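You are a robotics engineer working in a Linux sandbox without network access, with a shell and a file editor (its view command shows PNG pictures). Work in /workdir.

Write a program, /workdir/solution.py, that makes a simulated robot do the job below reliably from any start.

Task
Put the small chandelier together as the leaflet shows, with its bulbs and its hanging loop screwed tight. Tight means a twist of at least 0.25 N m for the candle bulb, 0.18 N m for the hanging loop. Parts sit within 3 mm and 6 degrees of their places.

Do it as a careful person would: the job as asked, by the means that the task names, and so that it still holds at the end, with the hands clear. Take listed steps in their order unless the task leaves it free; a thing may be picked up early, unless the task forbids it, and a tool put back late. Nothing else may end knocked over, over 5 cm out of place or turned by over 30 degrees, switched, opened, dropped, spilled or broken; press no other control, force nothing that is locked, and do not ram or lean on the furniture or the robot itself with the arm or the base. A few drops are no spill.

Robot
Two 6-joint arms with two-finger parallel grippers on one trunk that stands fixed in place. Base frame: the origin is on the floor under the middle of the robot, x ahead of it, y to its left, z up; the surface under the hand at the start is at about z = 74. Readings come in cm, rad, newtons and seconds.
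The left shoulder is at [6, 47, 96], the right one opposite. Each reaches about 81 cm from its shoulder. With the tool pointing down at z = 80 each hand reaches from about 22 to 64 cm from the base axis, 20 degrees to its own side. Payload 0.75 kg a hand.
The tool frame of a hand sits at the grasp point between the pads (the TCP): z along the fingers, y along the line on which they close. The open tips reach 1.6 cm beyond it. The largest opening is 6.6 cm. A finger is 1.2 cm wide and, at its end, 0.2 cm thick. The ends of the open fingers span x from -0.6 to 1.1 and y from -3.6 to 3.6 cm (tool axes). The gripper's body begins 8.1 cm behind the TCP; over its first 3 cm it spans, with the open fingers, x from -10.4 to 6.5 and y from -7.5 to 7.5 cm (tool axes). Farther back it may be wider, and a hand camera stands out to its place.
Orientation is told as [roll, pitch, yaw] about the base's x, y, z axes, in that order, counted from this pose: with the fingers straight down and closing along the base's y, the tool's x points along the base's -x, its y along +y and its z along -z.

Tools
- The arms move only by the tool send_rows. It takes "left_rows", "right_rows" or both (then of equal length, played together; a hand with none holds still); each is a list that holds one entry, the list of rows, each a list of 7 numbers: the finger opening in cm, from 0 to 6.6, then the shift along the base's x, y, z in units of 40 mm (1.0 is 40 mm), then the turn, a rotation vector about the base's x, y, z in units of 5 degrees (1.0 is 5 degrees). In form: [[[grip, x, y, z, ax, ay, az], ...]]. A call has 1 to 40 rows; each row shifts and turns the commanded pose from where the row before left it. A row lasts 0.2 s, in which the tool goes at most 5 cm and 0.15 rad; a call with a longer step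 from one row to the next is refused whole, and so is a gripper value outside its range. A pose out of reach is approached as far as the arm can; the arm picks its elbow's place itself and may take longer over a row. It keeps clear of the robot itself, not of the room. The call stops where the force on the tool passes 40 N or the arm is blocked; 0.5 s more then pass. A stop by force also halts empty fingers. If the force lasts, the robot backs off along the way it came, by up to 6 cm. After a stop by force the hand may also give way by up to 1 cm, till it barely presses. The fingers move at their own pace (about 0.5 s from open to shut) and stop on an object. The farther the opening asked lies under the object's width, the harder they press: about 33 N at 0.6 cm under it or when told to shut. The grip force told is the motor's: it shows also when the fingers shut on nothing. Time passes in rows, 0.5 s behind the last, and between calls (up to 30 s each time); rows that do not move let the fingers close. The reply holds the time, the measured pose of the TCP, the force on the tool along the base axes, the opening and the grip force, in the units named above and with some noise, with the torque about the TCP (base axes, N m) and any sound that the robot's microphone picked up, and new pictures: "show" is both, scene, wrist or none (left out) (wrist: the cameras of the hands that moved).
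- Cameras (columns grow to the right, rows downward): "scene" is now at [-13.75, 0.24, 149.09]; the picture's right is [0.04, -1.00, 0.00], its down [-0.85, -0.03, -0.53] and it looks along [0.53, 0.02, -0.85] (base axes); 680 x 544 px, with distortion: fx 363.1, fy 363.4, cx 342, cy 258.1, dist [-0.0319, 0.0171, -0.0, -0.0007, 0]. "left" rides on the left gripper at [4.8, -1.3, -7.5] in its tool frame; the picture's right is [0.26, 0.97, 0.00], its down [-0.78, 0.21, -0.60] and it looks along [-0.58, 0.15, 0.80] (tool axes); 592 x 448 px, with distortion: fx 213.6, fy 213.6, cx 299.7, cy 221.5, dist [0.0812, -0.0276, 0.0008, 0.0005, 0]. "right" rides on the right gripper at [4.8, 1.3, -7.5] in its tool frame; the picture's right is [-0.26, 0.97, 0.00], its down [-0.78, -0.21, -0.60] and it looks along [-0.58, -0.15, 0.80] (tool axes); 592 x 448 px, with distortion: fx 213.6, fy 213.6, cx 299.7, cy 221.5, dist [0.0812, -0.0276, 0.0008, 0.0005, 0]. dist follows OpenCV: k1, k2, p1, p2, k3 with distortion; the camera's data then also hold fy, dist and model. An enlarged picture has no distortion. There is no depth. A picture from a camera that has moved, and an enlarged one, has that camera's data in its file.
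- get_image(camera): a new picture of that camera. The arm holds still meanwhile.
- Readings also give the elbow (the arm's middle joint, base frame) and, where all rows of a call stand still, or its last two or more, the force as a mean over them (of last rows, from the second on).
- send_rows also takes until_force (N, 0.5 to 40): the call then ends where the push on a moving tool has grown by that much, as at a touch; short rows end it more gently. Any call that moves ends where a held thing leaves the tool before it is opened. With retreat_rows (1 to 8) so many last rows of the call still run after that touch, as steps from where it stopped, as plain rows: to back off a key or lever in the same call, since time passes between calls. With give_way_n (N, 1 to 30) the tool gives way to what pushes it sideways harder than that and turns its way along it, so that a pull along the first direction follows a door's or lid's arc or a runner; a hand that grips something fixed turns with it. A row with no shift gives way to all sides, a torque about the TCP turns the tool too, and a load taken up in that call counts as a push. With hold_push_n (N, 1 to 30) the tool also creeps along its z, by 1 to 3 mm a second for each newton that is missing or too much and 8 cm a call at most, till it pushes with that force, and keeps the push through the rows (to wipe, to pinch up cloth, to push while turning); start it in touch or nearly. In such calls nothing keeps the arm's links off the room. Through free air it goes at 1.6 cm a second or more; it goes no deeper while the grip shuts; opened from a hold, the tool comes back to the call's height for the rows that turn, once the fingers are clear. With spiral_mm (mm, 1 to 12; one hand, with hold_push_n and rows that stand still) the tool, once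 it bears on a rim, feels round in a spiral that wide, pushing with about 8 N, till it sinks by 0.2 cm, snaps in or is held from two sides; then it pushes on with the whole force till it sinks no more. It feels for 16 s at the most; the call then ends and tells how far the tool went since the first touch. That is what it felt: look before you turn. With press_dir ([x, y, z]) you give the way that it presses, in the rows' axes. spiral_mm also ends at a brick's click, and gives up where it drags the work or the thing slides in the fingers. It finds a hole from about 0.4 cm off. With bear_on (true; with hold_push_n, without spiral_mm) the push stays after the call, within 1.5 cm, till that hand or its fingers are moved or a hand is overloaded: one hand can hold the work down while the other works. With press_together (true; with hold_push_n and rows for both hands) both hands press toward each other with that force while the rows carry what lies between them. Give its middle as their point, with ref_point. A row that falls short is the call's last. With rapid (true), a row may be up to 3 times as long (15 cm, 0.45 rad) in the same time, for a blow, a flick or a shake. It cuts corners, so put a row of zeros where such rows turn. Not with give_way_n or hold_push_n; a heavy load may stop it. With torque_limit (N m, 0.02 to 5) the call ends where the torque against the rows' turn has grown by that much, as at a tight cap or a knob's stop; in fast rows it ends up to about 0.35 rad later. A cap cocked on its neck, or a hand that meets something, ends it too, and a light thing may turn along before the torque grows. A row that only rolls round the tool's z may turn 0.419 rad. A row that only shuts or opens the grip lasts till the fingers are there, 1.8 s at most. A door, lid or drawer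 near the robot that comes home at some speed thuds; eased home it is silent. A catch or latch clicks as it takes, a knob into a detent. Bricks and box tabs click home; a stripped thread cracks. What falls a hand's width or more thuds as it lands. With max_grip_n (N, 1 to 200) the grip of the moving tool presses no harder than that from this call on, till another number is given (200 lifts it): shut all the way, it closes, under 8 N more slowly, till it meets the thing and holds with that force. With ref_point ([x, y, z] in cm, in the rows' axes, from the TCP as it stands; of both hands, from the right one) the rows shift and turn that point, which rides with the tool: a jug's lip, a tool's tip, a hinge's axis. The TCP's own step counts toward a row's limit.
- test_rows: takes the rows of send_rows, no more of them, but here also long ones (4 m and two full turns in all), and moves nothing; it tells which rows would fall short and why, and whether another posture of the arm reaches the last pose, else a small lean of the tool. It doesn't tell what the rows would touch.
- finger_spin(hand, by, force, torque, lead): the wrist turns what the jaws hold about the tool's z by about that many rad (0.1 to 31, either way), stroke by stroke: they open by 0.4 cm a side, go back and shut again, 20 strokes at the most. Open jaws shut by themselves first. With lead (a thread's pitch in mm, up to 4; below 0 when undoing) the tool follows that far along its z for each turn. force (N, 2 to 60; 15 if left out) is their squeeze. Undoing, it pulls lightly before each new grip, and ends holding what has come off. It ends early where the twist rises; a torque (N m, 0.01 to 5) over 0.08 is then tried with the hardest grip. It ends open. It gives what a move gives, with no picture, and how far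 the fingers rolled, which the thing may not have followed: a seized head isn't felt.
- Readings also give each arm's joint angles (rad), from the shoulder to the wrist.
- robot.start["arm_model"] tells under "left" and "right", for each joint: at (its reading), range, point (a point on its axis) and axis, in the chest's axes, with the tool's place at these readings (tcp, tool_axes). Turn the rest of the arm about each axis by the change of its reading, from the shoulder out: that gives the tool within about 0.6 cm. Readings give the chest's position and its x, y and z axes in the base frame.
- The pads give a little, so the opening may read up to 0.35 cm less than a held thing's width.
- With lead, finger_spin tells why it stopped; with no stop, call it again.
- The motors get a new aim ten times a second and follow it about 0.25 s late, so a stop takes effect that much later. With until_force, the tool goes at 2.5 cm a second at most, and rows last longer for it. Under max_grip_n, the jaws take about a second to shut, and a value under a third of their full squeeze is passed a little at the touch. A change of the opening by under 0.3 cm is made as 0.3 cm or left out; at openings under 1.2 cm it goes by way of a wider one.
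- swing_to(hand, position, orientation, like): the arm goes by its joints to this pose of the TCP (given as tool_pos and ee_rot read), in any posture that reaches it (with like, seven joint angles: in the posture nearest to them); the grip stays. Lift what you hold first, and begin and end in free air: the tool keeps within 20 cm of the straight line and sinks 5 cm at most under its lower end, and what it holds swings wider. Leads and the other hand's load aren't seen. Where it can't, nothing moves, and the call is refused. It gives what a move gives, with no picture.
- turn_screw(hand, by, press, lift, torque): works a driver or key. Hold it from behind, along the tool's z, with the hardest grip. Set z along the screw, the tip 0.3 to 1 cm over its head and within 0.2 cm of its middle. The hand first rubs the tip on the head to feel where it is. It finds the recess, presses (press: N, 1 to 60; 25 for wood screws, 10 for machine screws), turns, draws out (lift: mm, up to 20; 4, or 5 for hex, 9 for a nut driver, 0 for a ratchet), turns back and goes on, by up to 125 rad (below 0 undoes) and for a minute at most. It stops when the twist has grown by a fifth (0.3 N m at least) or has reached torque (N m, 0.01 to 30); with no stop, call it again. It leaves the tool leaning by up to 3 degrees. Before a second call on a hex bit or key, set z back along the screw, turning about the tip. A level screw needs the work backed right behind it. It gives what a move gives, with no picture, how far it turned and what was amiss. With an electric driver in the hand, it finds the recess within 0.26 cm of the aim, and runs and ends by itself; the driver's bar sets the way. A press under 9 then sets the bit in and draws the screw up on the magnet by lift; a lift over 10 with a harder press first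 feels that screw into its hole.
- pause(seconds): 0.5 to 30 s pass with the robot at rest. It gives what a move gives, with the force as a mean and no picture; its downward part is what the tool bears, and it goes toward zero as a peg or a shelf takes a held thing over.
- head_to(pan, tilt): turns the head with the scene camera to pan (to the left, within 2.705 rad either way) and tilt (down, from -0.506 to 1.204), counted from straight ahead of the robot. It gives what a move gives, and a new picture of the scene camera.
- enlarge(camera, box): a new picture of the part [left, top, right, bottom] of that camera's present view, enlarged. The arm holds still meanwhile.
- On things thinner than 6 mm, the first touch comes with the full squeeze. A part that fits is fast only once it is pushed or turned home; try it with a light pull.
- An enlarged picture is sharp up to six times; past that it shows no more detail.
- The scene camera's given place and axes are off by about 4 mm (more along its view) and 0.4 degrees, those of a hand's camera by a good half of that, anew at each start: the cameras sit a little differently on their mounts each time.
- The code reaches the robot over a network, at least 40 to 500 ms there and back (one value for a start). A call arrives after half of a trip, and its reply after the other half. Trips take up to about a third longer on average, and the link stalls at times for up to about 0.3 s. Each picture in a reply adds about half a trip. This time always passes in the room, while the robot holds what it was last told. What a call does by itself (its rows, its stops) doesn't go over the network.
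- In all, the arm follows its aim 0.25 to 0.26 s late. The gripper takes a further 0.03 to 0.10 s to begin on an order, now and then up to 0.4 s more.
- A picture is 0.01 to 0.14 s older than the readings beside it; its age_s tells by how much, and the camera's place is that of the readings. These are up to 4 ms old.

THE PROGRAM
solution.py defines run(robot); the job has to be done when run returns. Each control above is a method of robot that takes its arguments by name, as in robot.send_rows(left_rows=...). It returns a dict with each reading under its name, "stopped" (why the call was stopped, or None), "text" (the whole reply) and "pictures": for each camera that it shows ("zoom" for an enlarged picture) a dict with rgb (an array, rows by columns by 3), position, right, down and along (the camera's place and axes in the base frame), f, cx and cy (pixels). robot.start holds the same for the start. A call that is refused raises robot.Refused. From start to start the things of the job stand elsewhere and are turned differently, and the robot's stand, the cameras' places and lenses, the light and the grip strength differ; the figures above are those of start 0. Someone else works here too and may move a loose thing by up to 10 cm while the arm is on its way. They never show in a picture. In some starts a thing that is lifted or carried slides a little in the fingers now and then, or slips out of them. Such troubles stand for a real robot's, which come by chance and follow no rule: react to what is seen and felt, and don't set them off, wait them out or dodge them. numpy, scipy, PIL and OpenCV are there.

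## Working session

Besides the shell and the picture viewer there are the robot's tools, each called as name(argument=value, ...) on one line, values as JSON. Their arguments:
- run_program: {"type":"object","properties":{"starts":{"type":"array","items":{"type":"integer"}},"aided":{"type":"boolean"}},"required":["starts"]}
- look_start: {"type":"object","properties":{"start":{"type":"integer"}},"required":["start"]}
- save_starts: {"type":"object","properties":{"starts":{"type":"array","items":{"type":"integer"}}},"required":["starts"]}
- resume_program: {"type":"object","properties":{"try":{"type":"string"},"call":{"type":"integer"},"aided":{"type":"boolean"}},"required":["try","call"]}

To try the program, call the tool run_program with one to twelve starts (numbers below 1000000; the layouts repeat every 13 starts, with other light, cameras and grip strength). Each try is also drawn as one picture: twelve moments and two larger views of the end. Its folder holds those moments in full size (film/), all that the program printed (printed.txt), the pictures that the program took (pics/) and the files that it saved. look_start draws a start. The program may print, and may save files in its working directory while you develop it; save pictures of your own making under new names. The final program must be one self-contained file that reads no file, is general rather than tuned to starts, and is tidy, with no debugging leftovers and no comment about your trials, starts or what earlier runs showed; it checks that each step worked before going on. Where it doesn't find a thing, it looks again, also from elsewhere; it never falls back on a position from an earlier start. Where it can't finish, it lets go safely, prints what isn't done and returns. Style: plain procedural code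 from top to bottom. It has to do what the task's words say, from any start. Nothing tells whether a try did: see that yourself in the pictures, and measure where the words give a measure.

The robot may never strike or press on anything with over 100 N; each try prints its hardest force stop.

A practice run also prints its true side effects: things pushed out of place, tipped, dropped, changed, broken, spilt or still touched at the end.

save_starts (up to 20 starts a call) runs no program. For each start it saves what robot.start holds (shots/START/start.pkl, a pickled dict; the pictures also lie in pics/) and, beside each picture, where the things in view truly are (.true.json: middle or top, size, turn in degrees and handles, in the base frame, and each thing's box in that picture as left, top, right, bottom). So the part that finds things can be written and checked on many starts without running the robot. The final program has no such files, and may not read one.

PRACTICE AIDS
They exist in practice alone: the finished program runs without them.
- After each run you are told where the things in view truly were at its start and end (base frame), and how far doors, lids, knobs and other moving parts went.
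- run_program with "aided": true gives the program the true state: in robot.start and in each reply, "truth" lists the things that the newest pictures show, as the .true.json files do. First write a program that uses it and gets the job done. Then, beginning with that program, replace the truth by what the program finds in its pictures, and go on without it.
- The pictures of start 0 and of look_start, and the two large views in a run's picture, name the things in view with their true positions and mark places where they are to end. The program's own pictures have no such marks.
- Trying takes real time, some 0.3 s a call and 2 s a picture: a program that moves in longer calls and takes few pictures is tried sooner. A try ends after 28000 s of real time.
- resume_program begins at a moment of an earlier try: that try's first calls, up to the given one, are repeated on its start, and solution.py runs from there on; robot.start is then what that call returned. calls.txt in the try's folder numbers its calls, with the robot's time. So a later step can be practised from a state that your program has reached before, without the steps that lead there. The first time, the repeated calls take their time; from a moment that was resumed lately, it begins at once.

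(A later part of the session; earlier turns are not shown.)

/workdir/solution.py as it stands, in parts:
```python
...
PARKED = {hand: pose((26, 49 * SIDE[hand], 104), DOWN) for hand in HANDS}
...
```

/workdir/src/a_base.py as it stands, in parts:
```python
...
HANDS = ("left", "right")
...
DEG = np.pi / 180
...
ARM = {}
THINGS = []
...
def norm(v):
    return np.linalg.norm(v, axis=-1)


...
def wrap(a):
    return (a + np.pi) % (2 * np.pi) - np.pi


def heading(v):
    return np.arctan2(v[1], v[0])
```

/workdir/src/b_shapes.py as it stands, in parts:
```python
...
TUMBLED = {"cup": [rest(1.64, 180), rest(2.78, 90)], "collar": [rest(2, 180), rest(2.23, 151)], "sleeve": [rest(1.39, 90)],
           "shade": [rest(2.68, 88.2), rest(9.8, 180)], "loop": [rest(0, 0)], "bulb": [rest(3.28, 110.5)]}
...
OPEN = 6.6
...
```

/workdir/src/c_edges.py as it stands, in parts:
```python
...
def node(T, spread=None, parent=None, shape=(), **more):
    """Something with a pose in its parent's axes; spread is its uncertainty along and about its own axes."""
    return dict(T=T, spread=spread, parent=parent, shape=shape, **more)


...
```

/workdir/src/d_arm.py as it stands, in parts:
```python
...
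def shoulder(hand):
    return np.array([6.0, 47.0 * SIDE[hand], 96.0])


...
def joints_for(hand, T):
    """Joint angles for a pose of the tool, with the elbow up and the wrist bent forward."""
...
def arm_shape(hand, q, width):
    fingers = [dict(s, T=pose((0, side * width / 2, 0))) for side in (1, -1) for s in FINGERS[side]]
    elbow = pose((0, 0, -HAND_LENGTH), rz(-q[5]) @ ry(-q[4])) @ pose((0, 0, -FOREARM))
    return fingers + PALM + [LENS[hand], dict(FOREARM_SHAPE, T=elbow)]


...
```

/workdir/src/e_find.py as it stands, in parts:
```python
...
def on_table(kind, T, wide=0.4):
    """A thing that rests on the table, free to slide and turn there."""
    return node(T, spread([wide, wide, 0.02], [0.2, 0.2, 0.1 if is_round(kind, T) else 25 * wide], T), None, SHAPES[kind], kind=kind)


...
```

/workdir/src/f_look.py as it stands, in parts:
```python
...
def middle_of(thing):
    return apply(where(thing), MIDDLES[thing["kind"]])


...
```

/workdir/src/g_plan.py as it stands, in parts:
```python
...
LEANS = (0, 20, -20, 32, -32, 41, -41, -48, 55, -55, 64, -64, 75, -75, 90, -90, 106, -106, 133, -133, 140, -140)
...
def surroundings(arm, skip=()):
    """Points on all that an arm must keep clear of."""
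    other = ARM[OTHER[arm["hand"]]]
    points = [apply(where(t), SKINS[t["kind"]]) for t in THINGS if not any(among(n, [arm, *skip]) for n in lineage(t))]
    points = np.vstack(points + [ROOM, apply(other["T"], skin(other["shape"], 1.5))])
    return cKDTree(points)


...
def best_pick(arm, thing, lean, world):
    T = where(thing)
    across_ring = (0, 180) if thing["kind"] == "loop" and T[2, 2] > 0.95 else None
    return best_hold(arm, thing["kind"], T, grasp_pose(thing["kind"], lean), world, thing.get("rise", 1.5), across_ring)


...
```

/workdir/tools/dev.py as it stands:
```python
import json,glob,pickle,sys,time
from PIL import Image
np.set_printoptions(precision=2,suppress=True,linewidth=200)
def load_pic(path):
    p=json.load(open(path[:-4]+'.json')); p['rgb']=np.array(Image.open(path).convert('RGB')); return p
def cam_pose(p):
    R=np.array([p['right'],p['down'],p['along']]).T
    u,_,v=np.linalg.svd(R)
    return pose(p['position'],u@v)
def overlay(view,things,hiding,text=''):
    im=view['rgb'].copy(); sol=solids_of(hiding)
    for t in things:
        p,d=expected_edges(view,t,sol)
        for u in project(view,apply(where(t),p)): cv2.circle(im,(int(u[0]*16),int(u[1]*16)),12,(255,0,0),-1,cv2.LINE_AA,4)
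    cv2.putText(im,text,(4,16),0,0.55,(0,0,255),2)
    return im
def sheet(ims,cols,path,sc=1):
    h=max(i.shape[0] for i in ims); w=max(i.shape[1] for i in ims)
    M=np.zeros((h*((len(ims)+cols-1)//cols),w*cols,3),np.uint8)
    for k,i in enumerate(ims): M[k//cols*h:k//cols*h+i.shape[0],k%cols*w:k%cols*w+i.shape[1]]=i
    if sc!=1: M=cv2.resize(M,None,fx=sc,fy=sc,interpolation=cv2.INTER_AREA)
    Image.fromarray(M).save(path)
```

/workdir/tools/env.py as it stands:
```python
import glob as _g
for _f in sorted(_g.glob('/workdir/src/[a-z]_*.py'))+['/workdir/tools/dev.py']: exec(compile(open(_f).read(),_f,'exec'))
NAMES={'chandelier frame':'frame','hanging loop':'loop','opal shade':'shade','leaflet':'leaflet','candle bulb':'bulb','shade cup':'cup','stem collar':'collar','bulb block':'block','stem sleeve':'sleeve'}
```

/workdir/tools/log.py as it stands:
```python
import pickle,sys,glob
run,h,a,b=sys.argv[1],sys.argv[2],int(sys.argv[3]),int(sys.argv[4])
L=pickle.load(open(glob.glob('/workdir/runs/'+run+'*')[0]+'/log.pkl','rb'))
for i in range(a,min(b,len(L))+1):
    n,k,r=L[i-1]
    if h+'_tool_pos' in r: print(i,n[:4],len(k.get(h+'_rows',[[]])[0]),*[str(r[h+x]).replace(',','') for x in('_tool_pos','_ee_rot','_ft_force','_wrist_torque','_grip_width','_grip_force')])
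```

View /workdir/tmp/a.png

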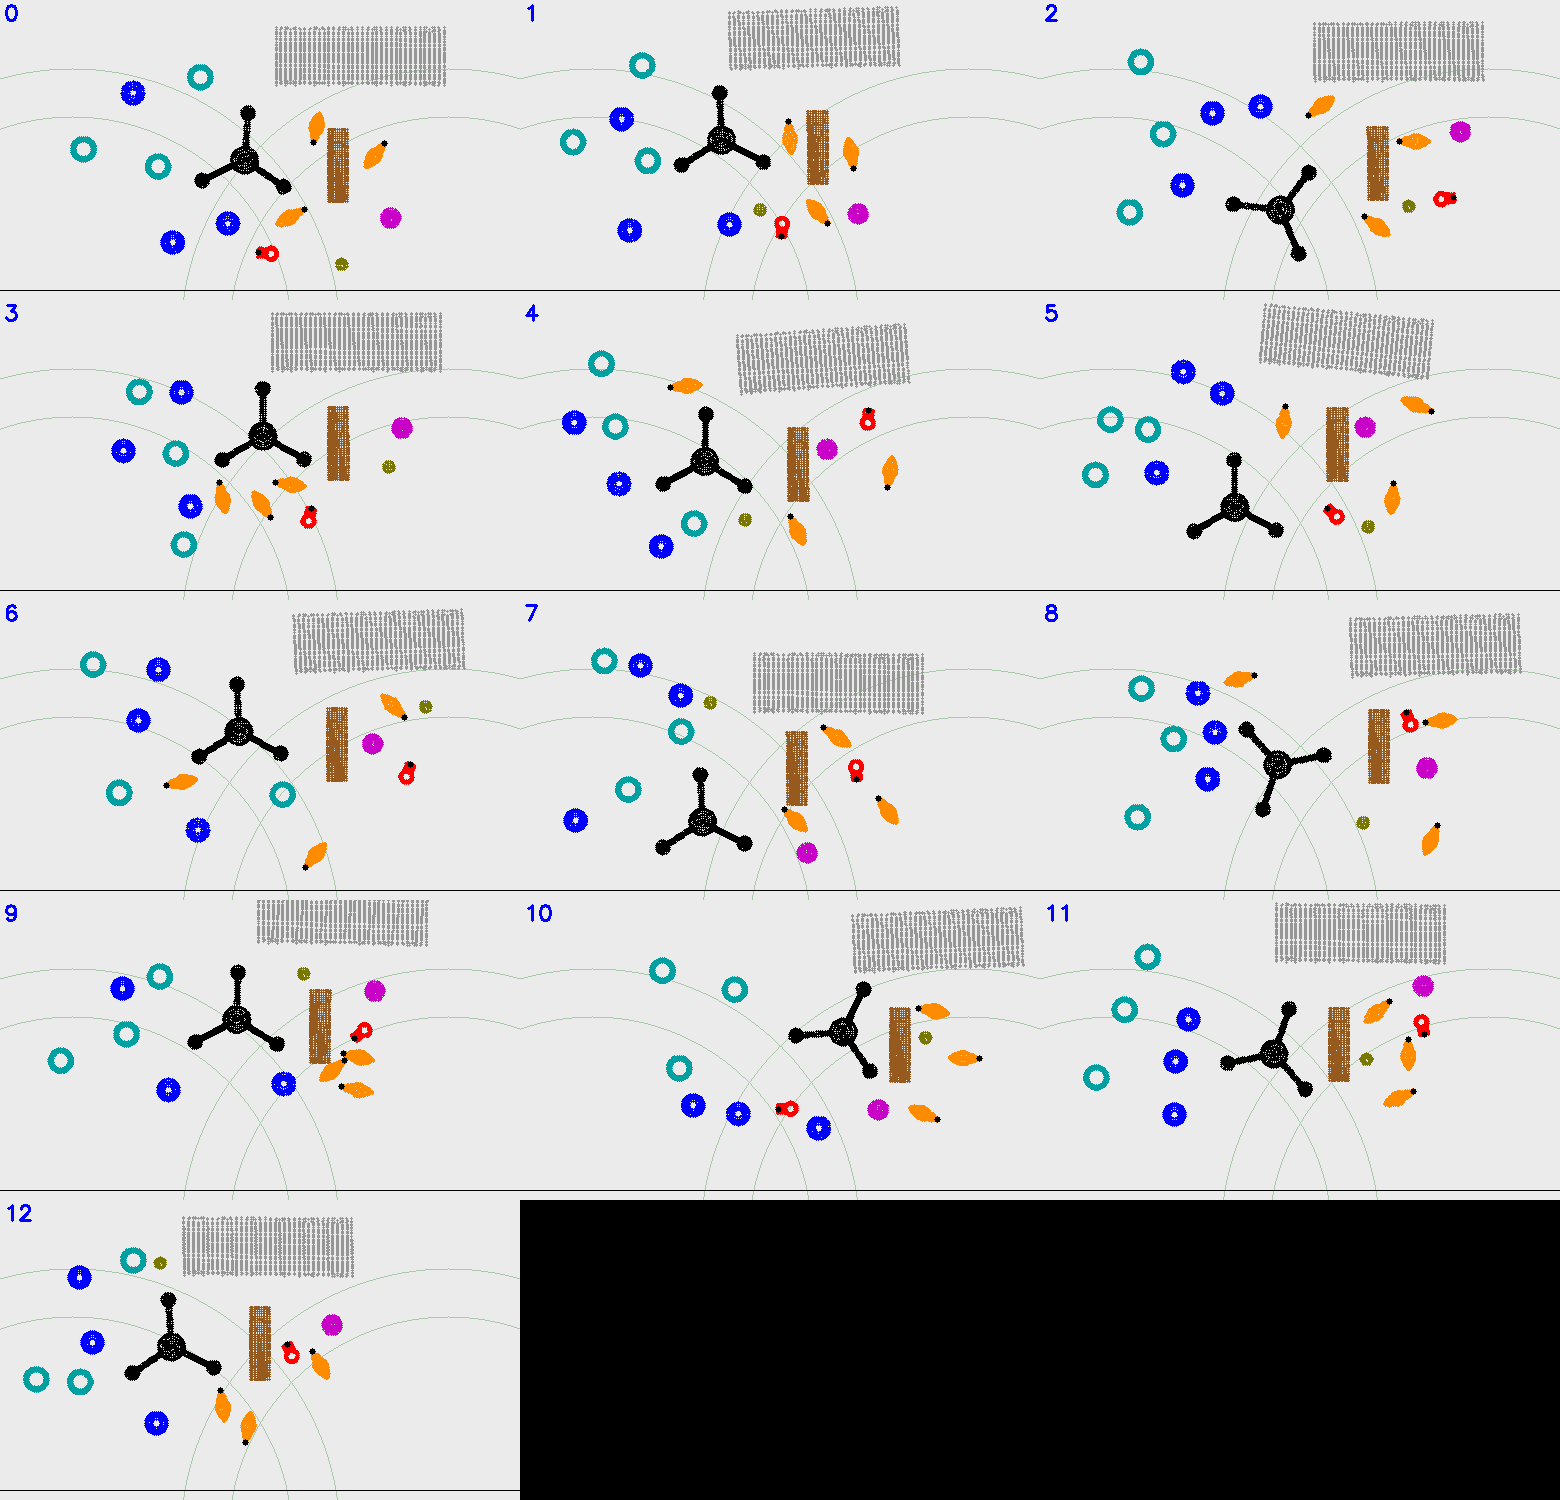

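```bash
cd /workdir && cat > tmp/picks.py <<'E'
exec(open('tools/env.py').read())
for n in range(13):
    ALL=[on_table(k,T) for k,T in pickle.load(open('tmp/lay%s.pkl'%n,'rb'))]
    for h in HANDS:
        q=joints_for(h,PARKED[h]); ARM[h]=node(PARKED[h],None,None,arm_shape(h,q,OPEN),hand=h,q=q,error=np.zeros(18),drift=np.zeros(6),width=OPEN)
    for t in ALL:
        if t['kind'] not in TUMBLED: continue
        res=[]
        for only in (0,1):
            THINGS[:]=[u for u in ALL if not only or u is t or u['kind'] in('block','leaflet')]
            o=[]
            for h in HANDS:
                W=surroundings(ARM[h],[t])
                for l in LEANS:
                    b=best_pick(ARM[h],t,l,W)
                    if b: o.append((round(b[0],2),h[0],l))
            res.append(sorted(o)[::-1])
            if res[0] and res[0][0][0]>0: break
        else:
            m=middle_of(t); d=[norm((m-shoulder(h))[:2]) for h in HANDS]; h=HANDS[np.argmin(d)]
            print(n,t['kind'],m[:2].round(),'d=%.0f'%min(d),'ang=%.0f'%(wrap(heading(t['T'][:3,2])-heading(m-shoulder(h)))/DEG) if t['T'][2,2]<.9 else '',[' '.join('%s%d:%.1f'%(b,c,a) for a,b,c in r[:3]) for r in res])
E
time OMP_NUM_THREADS=1 python tmp/picks.py
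```

```text
0 bulb [ 58. -14.] d=62 ang=-44 ['', '']
1 bulb [56. -2.] d=67 ang=144 ['', 'r55:-0.2 r-55:-0.3 r-48:-0.5']
2 bulb [63. -5.] d=71 ang=-91 ['', '']
3 cup [67. 20.] d=67  ['', 'l41:0.8 l32:0.7 l-32:0.6']
4 bulb [69. 24.] d=67 ang=-65 ['l90:-0.9', 'l106:-0.8 l90:-0.9']
5 bulb [59.  4.] d=69 ang=-147 ['l-41:-0.0 l32:-0.3 l-32:-0.3', 'l-32:0.1 l-41:-0.0 l20:-0.2']
7 cup [66. 25.] d=64  ['', 'l32:0.8 l41:0.8 l20:0.7']
8 bulb [70. 15.] d=72 ang=132 ['', '']
9 cup [68. 34.] d=63  ['', 'l32:0.8 l20:0.8 l41:0.8']
9 bulb [ 47. -18.] d=50 ang=94 ['', '']
9 sleeve [ 71. -11.] d=75  ['', '']
12 sleeve [74. 25.] d=72  ['', 'l-48:0.5 l55:0.5 l-41:0.4']
real	0m53.349s
user	0m53.142s
sys	0m0.092s
```

```bash
cd /workdir && cut -c1-420 runs/014_start2/printed.txt; python tools/log.py 014 right 249 257; python - <<'E'
import pickle
L=pickle.load(open('/workdir/runs/014_start2/log.pkl','rb'))
for e in L:
    if e and e[2].get('stopped'): print(e[2]['text']); print(e[2].keys())
E
```

```text
#207 observe right  [-0.01 -0.06 -0.12|0.2 0.0 -0.1] frame [0.01 0.04 0.01|0.0 -0.0 0.2] [(125, 132)]
0 2.86 ['-0.06/0.007', '-0.03/0.010', '-0.05/0.009', '-0.12/0.013', '-0.05/0.006'] [-1.42 -0.09 1.13|1.2 -0.8 0.8]
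#218 observe right  [0.51 0.01 -0.19|-0.6 -0.3 -1.1] bulb [0.03 0.05 -0.16|-0.7 -0.0 -0.0] [(90, 92)]
   [0.02 -0.06 -0.13|0.4 -0.5 0.0]
1 2.55 ['-0.04/0.007', '-0.06/0.004', '-0.07/0.011', '-0.08/0.007', '-0.02/0.004'] [-1.01 -0.42 2.55|1.3 -2.3 0.3]
#228 observe right  [0.45 0.25 -0.17|-0.6 -0.3 -1.6] bulb [-0.01 -0.01 -0.18|-0.0 0.0 -0.0] [(115, 125)]
   [0.04 -0.07 -0.31|0.5 -0.6 0.0]
2 2.65 ['-0.04/0.002', '-0.05/0.000', '-0.02/0.001', '-0.09/0.005', '-0.08/-0.001'] [-0.96 -0.17 2.28|1.4 -2.0 0.5]
#238 observe right  [0.59 0.27 -0.29|-1.0 -0.2 -2.2] bulb [0.02 0.02 -0.09|-0.3 -0.2 -0.0] [(111, 119)]
   [0.02 -0.06 -0.41|0.8 -0.7 0.0]
3 2.58 ['-0.06/0.000', '-0.04/-0.001', '-0.06/0.000', '-0.35/0.033', '-0.44/0.048'] [-0.60 -0.49 2.46|1.3 -2.2 0.0]
#248 observe right  [0.31 0.30 -0.22|0.5 -0.0 0.4] bulb [-0.68 0.42 -0.24|1.2 -0.6 -0.0] [(100, 115)]
   [0.09 -0.86 -0.65|0.5 0.6 0.0]
#254 send_rows STOPPED stopped in row 7 (right hand): the held thing left the tool; the commanded pose is now the measured one stopped in row 7 (right hand): the held thing left the tool; the commanded pose is now the measured one
4 0.0 ['-0.39/0.034', '-0.42/0.041', '-0.43/0.035', '-0.03/0.035'] [-2.34 -0.91 1.80|2.1 0.5 2.3]
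#257 observe right  [-0.35 0.42 -0.21|-0.1 0.8 0.7] bulb [0.43 0.40 0.06|0.3 -0.2 0.0] [(133, 197)]
   [-0.49 -0.75 -0.59|0.5 1.0 0.0]
249 send 13 [45.66 -2.64 83.8] [0.051 0.014 -2.938] [-0.5 -1.1 -2.2] [0.07 -0.16 -0.02] 5.0 0.0
250 send 1 [45.82 -2.89 83.67] [0.054 0.012 -2.937] [-10.3 -12.8 -4.1] [-0.04 -0.22 0.0] 2.69 17.5
251 send 7 [45.5 -2.78 83.63] [0.029 0.051 2.398] [-2.1 -3.1 -7.7] [-0.33 0.2 0.37] 2.72 17.8
252 send 7 [45.61 -2.65 83.92] [-0.026 0.051 1.4] [-4.2 -5.8 -6.1] [0.05 -0.07 0.42] 2.72 18.5
253 send 7 [46.01 -3.06 83.64] [-0.058 0.005 0.387] [10.1 8.0 -2.0] [-0.13 0.19 0.42] 2.72 18.5
254 send 7 [47.59 -4.38 83.96] [-0.024 -0.051 -0.689] [3.2 2.3 1.3] [-0.06 0.18 0.02] 0.0 25.4
255 send 1 [47.61 -4.42 83.79] [-0.026 -0.052 -0.689] [2.8 3.5 1.3] [-0.11 0.16 -0.01] 4.96 0.0
time_s: 392.9
left_tool_pos: [26.04, 49.09, 103.71]
left_ee_rot: [-0.005, 0.002, -0.005]
left_ft_force: [1.0, 0.5, -0.1]
left_wrist_torque: [-0.08, -0.18, -0.06]
left_grip_width: 6.6
left_grip_force: 0.0
left_joint angles: [-0.108, -0.522, 0.0, 2.135, 0.005, 1.531, -0.113]
left_elbow: [-3.71, 45.9, 125.0]
right_tool_pos: [47.59, -4.38, 83.96]
right_ee_rot: [-0.024, -0.051, -0.689]
right_ft_force: [3.2, 2.3, 1.3]
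right_wrist_torque: [-0.06, 0.18, 0.02]
right_grip_width: 0.0
right_grip_force: 25.4
right_joint angles: [0.815, 1.185, 0.0, 0.316, -0.052, 1.663, 1.499]
right_elbow: [26.58, -25.1, 101.8]
right joints allow a turn about the tool's z of: [1.396, -4.538]
chest position: [-0.01, 0.01, 96.0]
chest axes: [[1.0, 0.0, 0.0], [0.0, 1.0, 0.0], [0.0, 0.0, 1.0]]
head pan, tilt: [-0.002, 0.899]
stopped in row 7 (right hand): the held thing left the tool; the commanded pose is now the measured one
dict_keys(['stopped', 'text', 'time_s', 'left_tool_pos', 'left_ee_rot', 'left_ft_force', 'left_wrist_torque', 'left_grip_width', 'left_grip_force', 'left_joint angles', 'left_elbow', 'right_tool_pos', 'right_ee_rot', 'right_ft_force', 'right_wrist_torque', 'right_grip_width', 'right_grip_force', 'right_joint angles', 'right_elbow', "right joints allow a turn about the tool's z of", 'chest position', 'chest axes', 'head pan, tilt', 'stopped in row 7 (right hand)'])
```

```bash
cd /workdir && grep -n -A16 "^def run(robot):" runs/011_start2/solution.py | head -24 | cut -c1-260; cut -c1-200 runs/011_start2/printed.txt | head -40
```

```text
1214:def run(robot):
1215-    restore(robot,CK)
1216-    frame=things_of('frame')[0]; P=[(frame['T']@S)[:2,3] for S in SOCKETS]; print(P)
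1217-    k=np.argmin([p[0] for p in P]); drag(ARM['right'],frame,k,P[k]+[4,-7],0)
1218-    P=[(frame['T']@S)[:2,3] for S in SOCKETS]; k=np.argmax([p[1] for p in P]); drag(ARM['left'],frame,k,P[k]+[14,0],35)
1219-    P=[(frame['T']@S)[:2,3] for S in SOCKETS]; k=np.argmin([p[1]-.3*p[0] for p in P]); drag(ARM['right'],frame,k,P[k]+[-12,-7],35)
1220-
1221-_run=run
1222:def run(robot):
1223-    try: _run(robot)
1224-    finally: checkpoint(); dump()
[array([38.71, 16.25]), array([26.26,  0.02]), array([46.54, -2.65])]
#28 observe right  [-0.03 0.07 0.19|0.1 -0.3 -0.0] frame [-0.01 0.09 0.00|-0.0 0.0 0.2] [(116, 118)]
width 1.87
1 [ 0.69 -0.47  0.01] [ 0.18  0.21 -1.83] [1.08 0.04 1.95] [5.2, 18.2, -7.4] 1.87
2 [ 1.15 -0.59 -0.01] [ 0.3   0.14 -2.07] [ 2.   -0.42  1.87] [1.7, 14.6, -7.3] 1.87
3 [ 0.86 -0.21 -0.  ] [ 0.06 -0.28 -1.18] [ 2.24 -0.38  1.82] [1.1, 14.3, -4.3] 1.9
4 [0.02 0.03 0.03] [ 0.04 -0.44  0.74] [ 1.88 -0.32  1.8 ] [1.5, 11.0, -4.7] 1.87
5 [-0.1  -0.    0.08] [0.05 0.26 0.36] [ 1.74 -0.39  1.81] [3.3, 14.8, -6.7] 1.87
6 [ 0.1  -0.14  0.07] [ 0.27 -0.06 -0.54] [ 1.69 -0.47  1.79] [3.8, 14.3, -7.6] 1.84
7 [-0.    0.1   0.05] [ 0.1  -0.05 -0.53] [ 1.73 -0.47  1.81] [2.7, 14.4, -7.7] 1.87
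8 [-0.02  0.11  0.05] [-0.08 -0.06 -0.42] [0.8  0.08 0.64] [-5.9, -6.5, 0.3] 1.84
#45 dragged [-1.13 8.13 0.02|-0.1 -0.1 23.1] [38.6   1.38 74.  ] 105.78
#47 observe left  [-0.04 0.02 0.13|-0.0 -0.3 0.0] frame [0.09 -0.08 0.00|0.0 0.0 0.1] [(110, 126)]
width 1.87
1 [0.61 0.11 0.01] [-0.93 -0.18  0.92] [ 1.07 -0.08  0.46] [-11.0, 9.3, 7.0] 1.87
2 [0.7  0.27 0.08] [-0.87 -0.11  1.43] [1.55 0.17 0.57] [-12.2, 6.7, 6.0] 1.87
3 [0.62 0.38 0.17] [-0.68 -0.09  1.22] [1.9  0.48 0.74] [-13.0, 6.3, 4.6] 1.87
4 [0.29 0.27 0.2 ] [-0.34 -0.13  0.78] [1.94 0.67 0.89] [-12.7, 3.1, 1.1] 1.87
5 [ 0.   -0.03  0.26] [-0.13 -0.38 -0.53] [1.83 0.59 1.11] [-10.1, 3.0, -3.2] 1.87
6 [-0.25 -0.39  0.27] [ 0.15  0.01 -1.04] [1.6  0.26 1.31] [-11.9, 3.4, -1.3] 1.87
7 [-0.14 -0.44  0.24] [ 0.25  0.02 -0.24] [1.56 0.   1.49] [-14.5, 5.0, -1.8] 1.84
8 [-0.06 -0.24  0.18] [-0.07 -0.18  0.19] [ 1.56 -0.03  1.62] [-13.6, 6.4, -1.6] 1.87
9 [ 0.08 -0.06  0.14] [-0.29 -0.15  0.33] [1.66 0.04 1.75] [-13.9, 5.8, -2.4] 1.87
10 [0.2  0.07 0.11] [-0.16 -0.37  0.09] [1.82 0.18 1.85] [-12.5, 5.5, -3.7] 1.87
11 [0.03 0.1  0.1 ] [ 0.01 -0.26  0.19] [1.76 0.19 1.95] [-14.0, 5.1, -3.0] 1.87
12 [-0.03  0.08  0.02] [0.04 0.15 0.2 ] [1.47 0.36 2.82] [7.9, -6.9, -12.2] 1.87
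#68 dragged [-4.04 -13.42 -0.01|-0.0 0.0 -38.0] [45.   1.7 74. ] 67.93
#70 observe right  [-0.05 0.12 0.10|0.1 0.1 -0.2] frame [-0.06 0.02 -0.00|-0.0 -0.1 0.1] [(191, 198)]
width 1.87
1 [-0.31  0.01  0.02] [-0.53  0.09  0.88] [0.12 0.63 2.59] [17.9, 10.2, -6.2] 1.87
2 [-0.16  0.24  0.02] [-0.61 -0.02  0.32] [0.06 0.85 2.47] [18.3, 9.5, -6.8] 1.87
3 [-0.22  0.19  0.03] [-0.13 -0.03  0.34] [-0.11  0.93  2.37] [16.4, 8.1, -7.2] 1.84
4 [-0.31  0.19  0.01] [-0.17  0.07  0.99] [-0.33  1.01  2.25] [17.2, 8.9, -8.1] 1.87
5 [-0.25  0.19  0.05] [-0.34 -0.07  0.88] [-0.47  1.1   2.17] [15.2, 7.7, -8.0] 1.87
6 [-0.05  0.17  0.04] [0.17 0.04 0.12] [-0.42  1.16  2.08] [15.0, 6.0, -7.8] 1.9
7 [0.05 0.09 0.06] [ 0.27  0.2  -0.45] [-0.36  1.15  2.02] [13.9, 6.8, -8.6] 1.9
8 [ 0.08 -0.06  0.03] [ 0.27 -0.1  -0.64] [-0.31  1.01  1.92] [13.8, 5.5, -10.1] 1.87
9 [ 0.09 -0.04  0.08] [ 0.02 -0.07 -0.39] [0.3  0.38 1.88] [12.7, 7.6, -9.8] 1.87
10 [-0.06 -0.13  0.03] [-0.12  0.25  0.22] [0.19 0.24 1.77] [12.1, 9.2, -10.5] 1.87
11 [ 0.13 -0.01  0.03] [-0.01  0.13  0.23] [0.23 0.22 1.76] [11.2, 8.7, -12.0] 1.87
```

```bash
cd /workdir && sed -n 1190,1213p runs/011_start2/solution.py | cut -c1-260; grep dragged runs/011_start2/printed.txt
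```

```text
    pickle.dump((S,ARM,THINGS,len(LOG)),open('ck%04d.pkl'%len(LOG),'wb'))
def restore(robot,data):
    import base64,zlib
    S,A,T,n=pickle.loads(zlib.decompress(base64.b64decode(data)))
    STATE.update(S,robot=robot); ARM.update(A); THINGS[:]=T; LOG[:]=[None]*n
def dump():
    pickle.dump(LOG,open('log.pkl','wb'))

CK='eJztfXlATc/7/21PQqslvakkIdkjyhzZUorsS7RrkfZFiOxbRLKGbEUSWcvWHEuEomixpVS07yEiv1v3nFv33Dude3v7+H58fs0fnc6cmde85nme2Z6Ze06A6L5AhhCjMWj6h2gGijrYWdmGNP4nNDsksKuL93I3P20LG1cPO+3l3s5ejlYeHlZ+IYHSFh52Nq4unl4e3jZeIXtDAsWaUoYESrjYspLsDTFmbAqZIGQdsiVkZoimsZCxqLHo5hAH
def drag(arm,frame,k,to,lean):
    PINCH['frame']=(6.5,0.7,1.91); h=arm['hand']
    S=lambda: frame['T']@SOCKETS[k]; W=surroundings(arm).data; W=cKDTree(W[norm(W[:,:2]-S()[:2,3])>1.2])
    d=to-S()[:2,3]
    spin=max([(abs((S()@grasp_pose('frame',lean,s))[:2,1]@unit(d))+r,s) for s in spins_for(S()) for r in [rate_hold(arm,'frame',S(),grasp_pose('frame',lean,s),W,0)] if r is not None])[1]
    g=grasp_pose('frame',lean,spin); arm['grip']=4
    travel(arm,joints_to(arm,S()@g@pose((0,0,-5)))); observe(arm,[hand_view(arm)],[frame])
    glide(arm,S()@g); set_grip(arm,0); print('width',arm['width'])
    lag=arm['lag'].copy(); T0=arm['T']; F0=frame['T']; d=np.r_[to-S()[:2,3],0]; n=int(norm(d)/1.5)+1
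    for i in range(1,n+3):
        goal=shifted(T0,d*min(1,i/n)); r=glide(arm,goal,.6); print(i,goal[:3,3]-arm['T'][:3,3],gap(goal,arm['T'])[3:]/DEG,arm['aim'][:3,3]-r[h+'_tool_pos'],r[h+'_ft_force'],arm['width'])
    arm['lag']=lag; send(arm,[chain(h,arm['q']+lag_band(arm,arm['q']).mean(0))[0]]); set_grip(arm,4)
    glide(arm,arm['T']@pose((0,0,-5))); frame['T']=shifted(frame['T'],d*.6); park(arm)
    THINGS[:]=[t for t in THINGS if t is not frame]; v=overview(); frame.update(find(v,'frame',1,everything())[0]); THINGS.append(frame)
    trace('dragged',[v],gap(F0@SOCKETS[k],S()),frame['T'][:3,3],heading(frame['T'][:3,0])/DEG)
#45 dragged [-1.13 8.13 0.02|-0.1 -0.1 23.1] [38.6   1.38 74.  ] 105.78
#68 dragged [-4.04 -13.42 -0.01|-0.0 0.0 -38.0] [45.   1.7 74. ] 67.93
#91 dragged [-2.09 -13.89 0.04|-0.1 -0.1 -36.7] [39.72 -2.76 74.  ] 31.38
```

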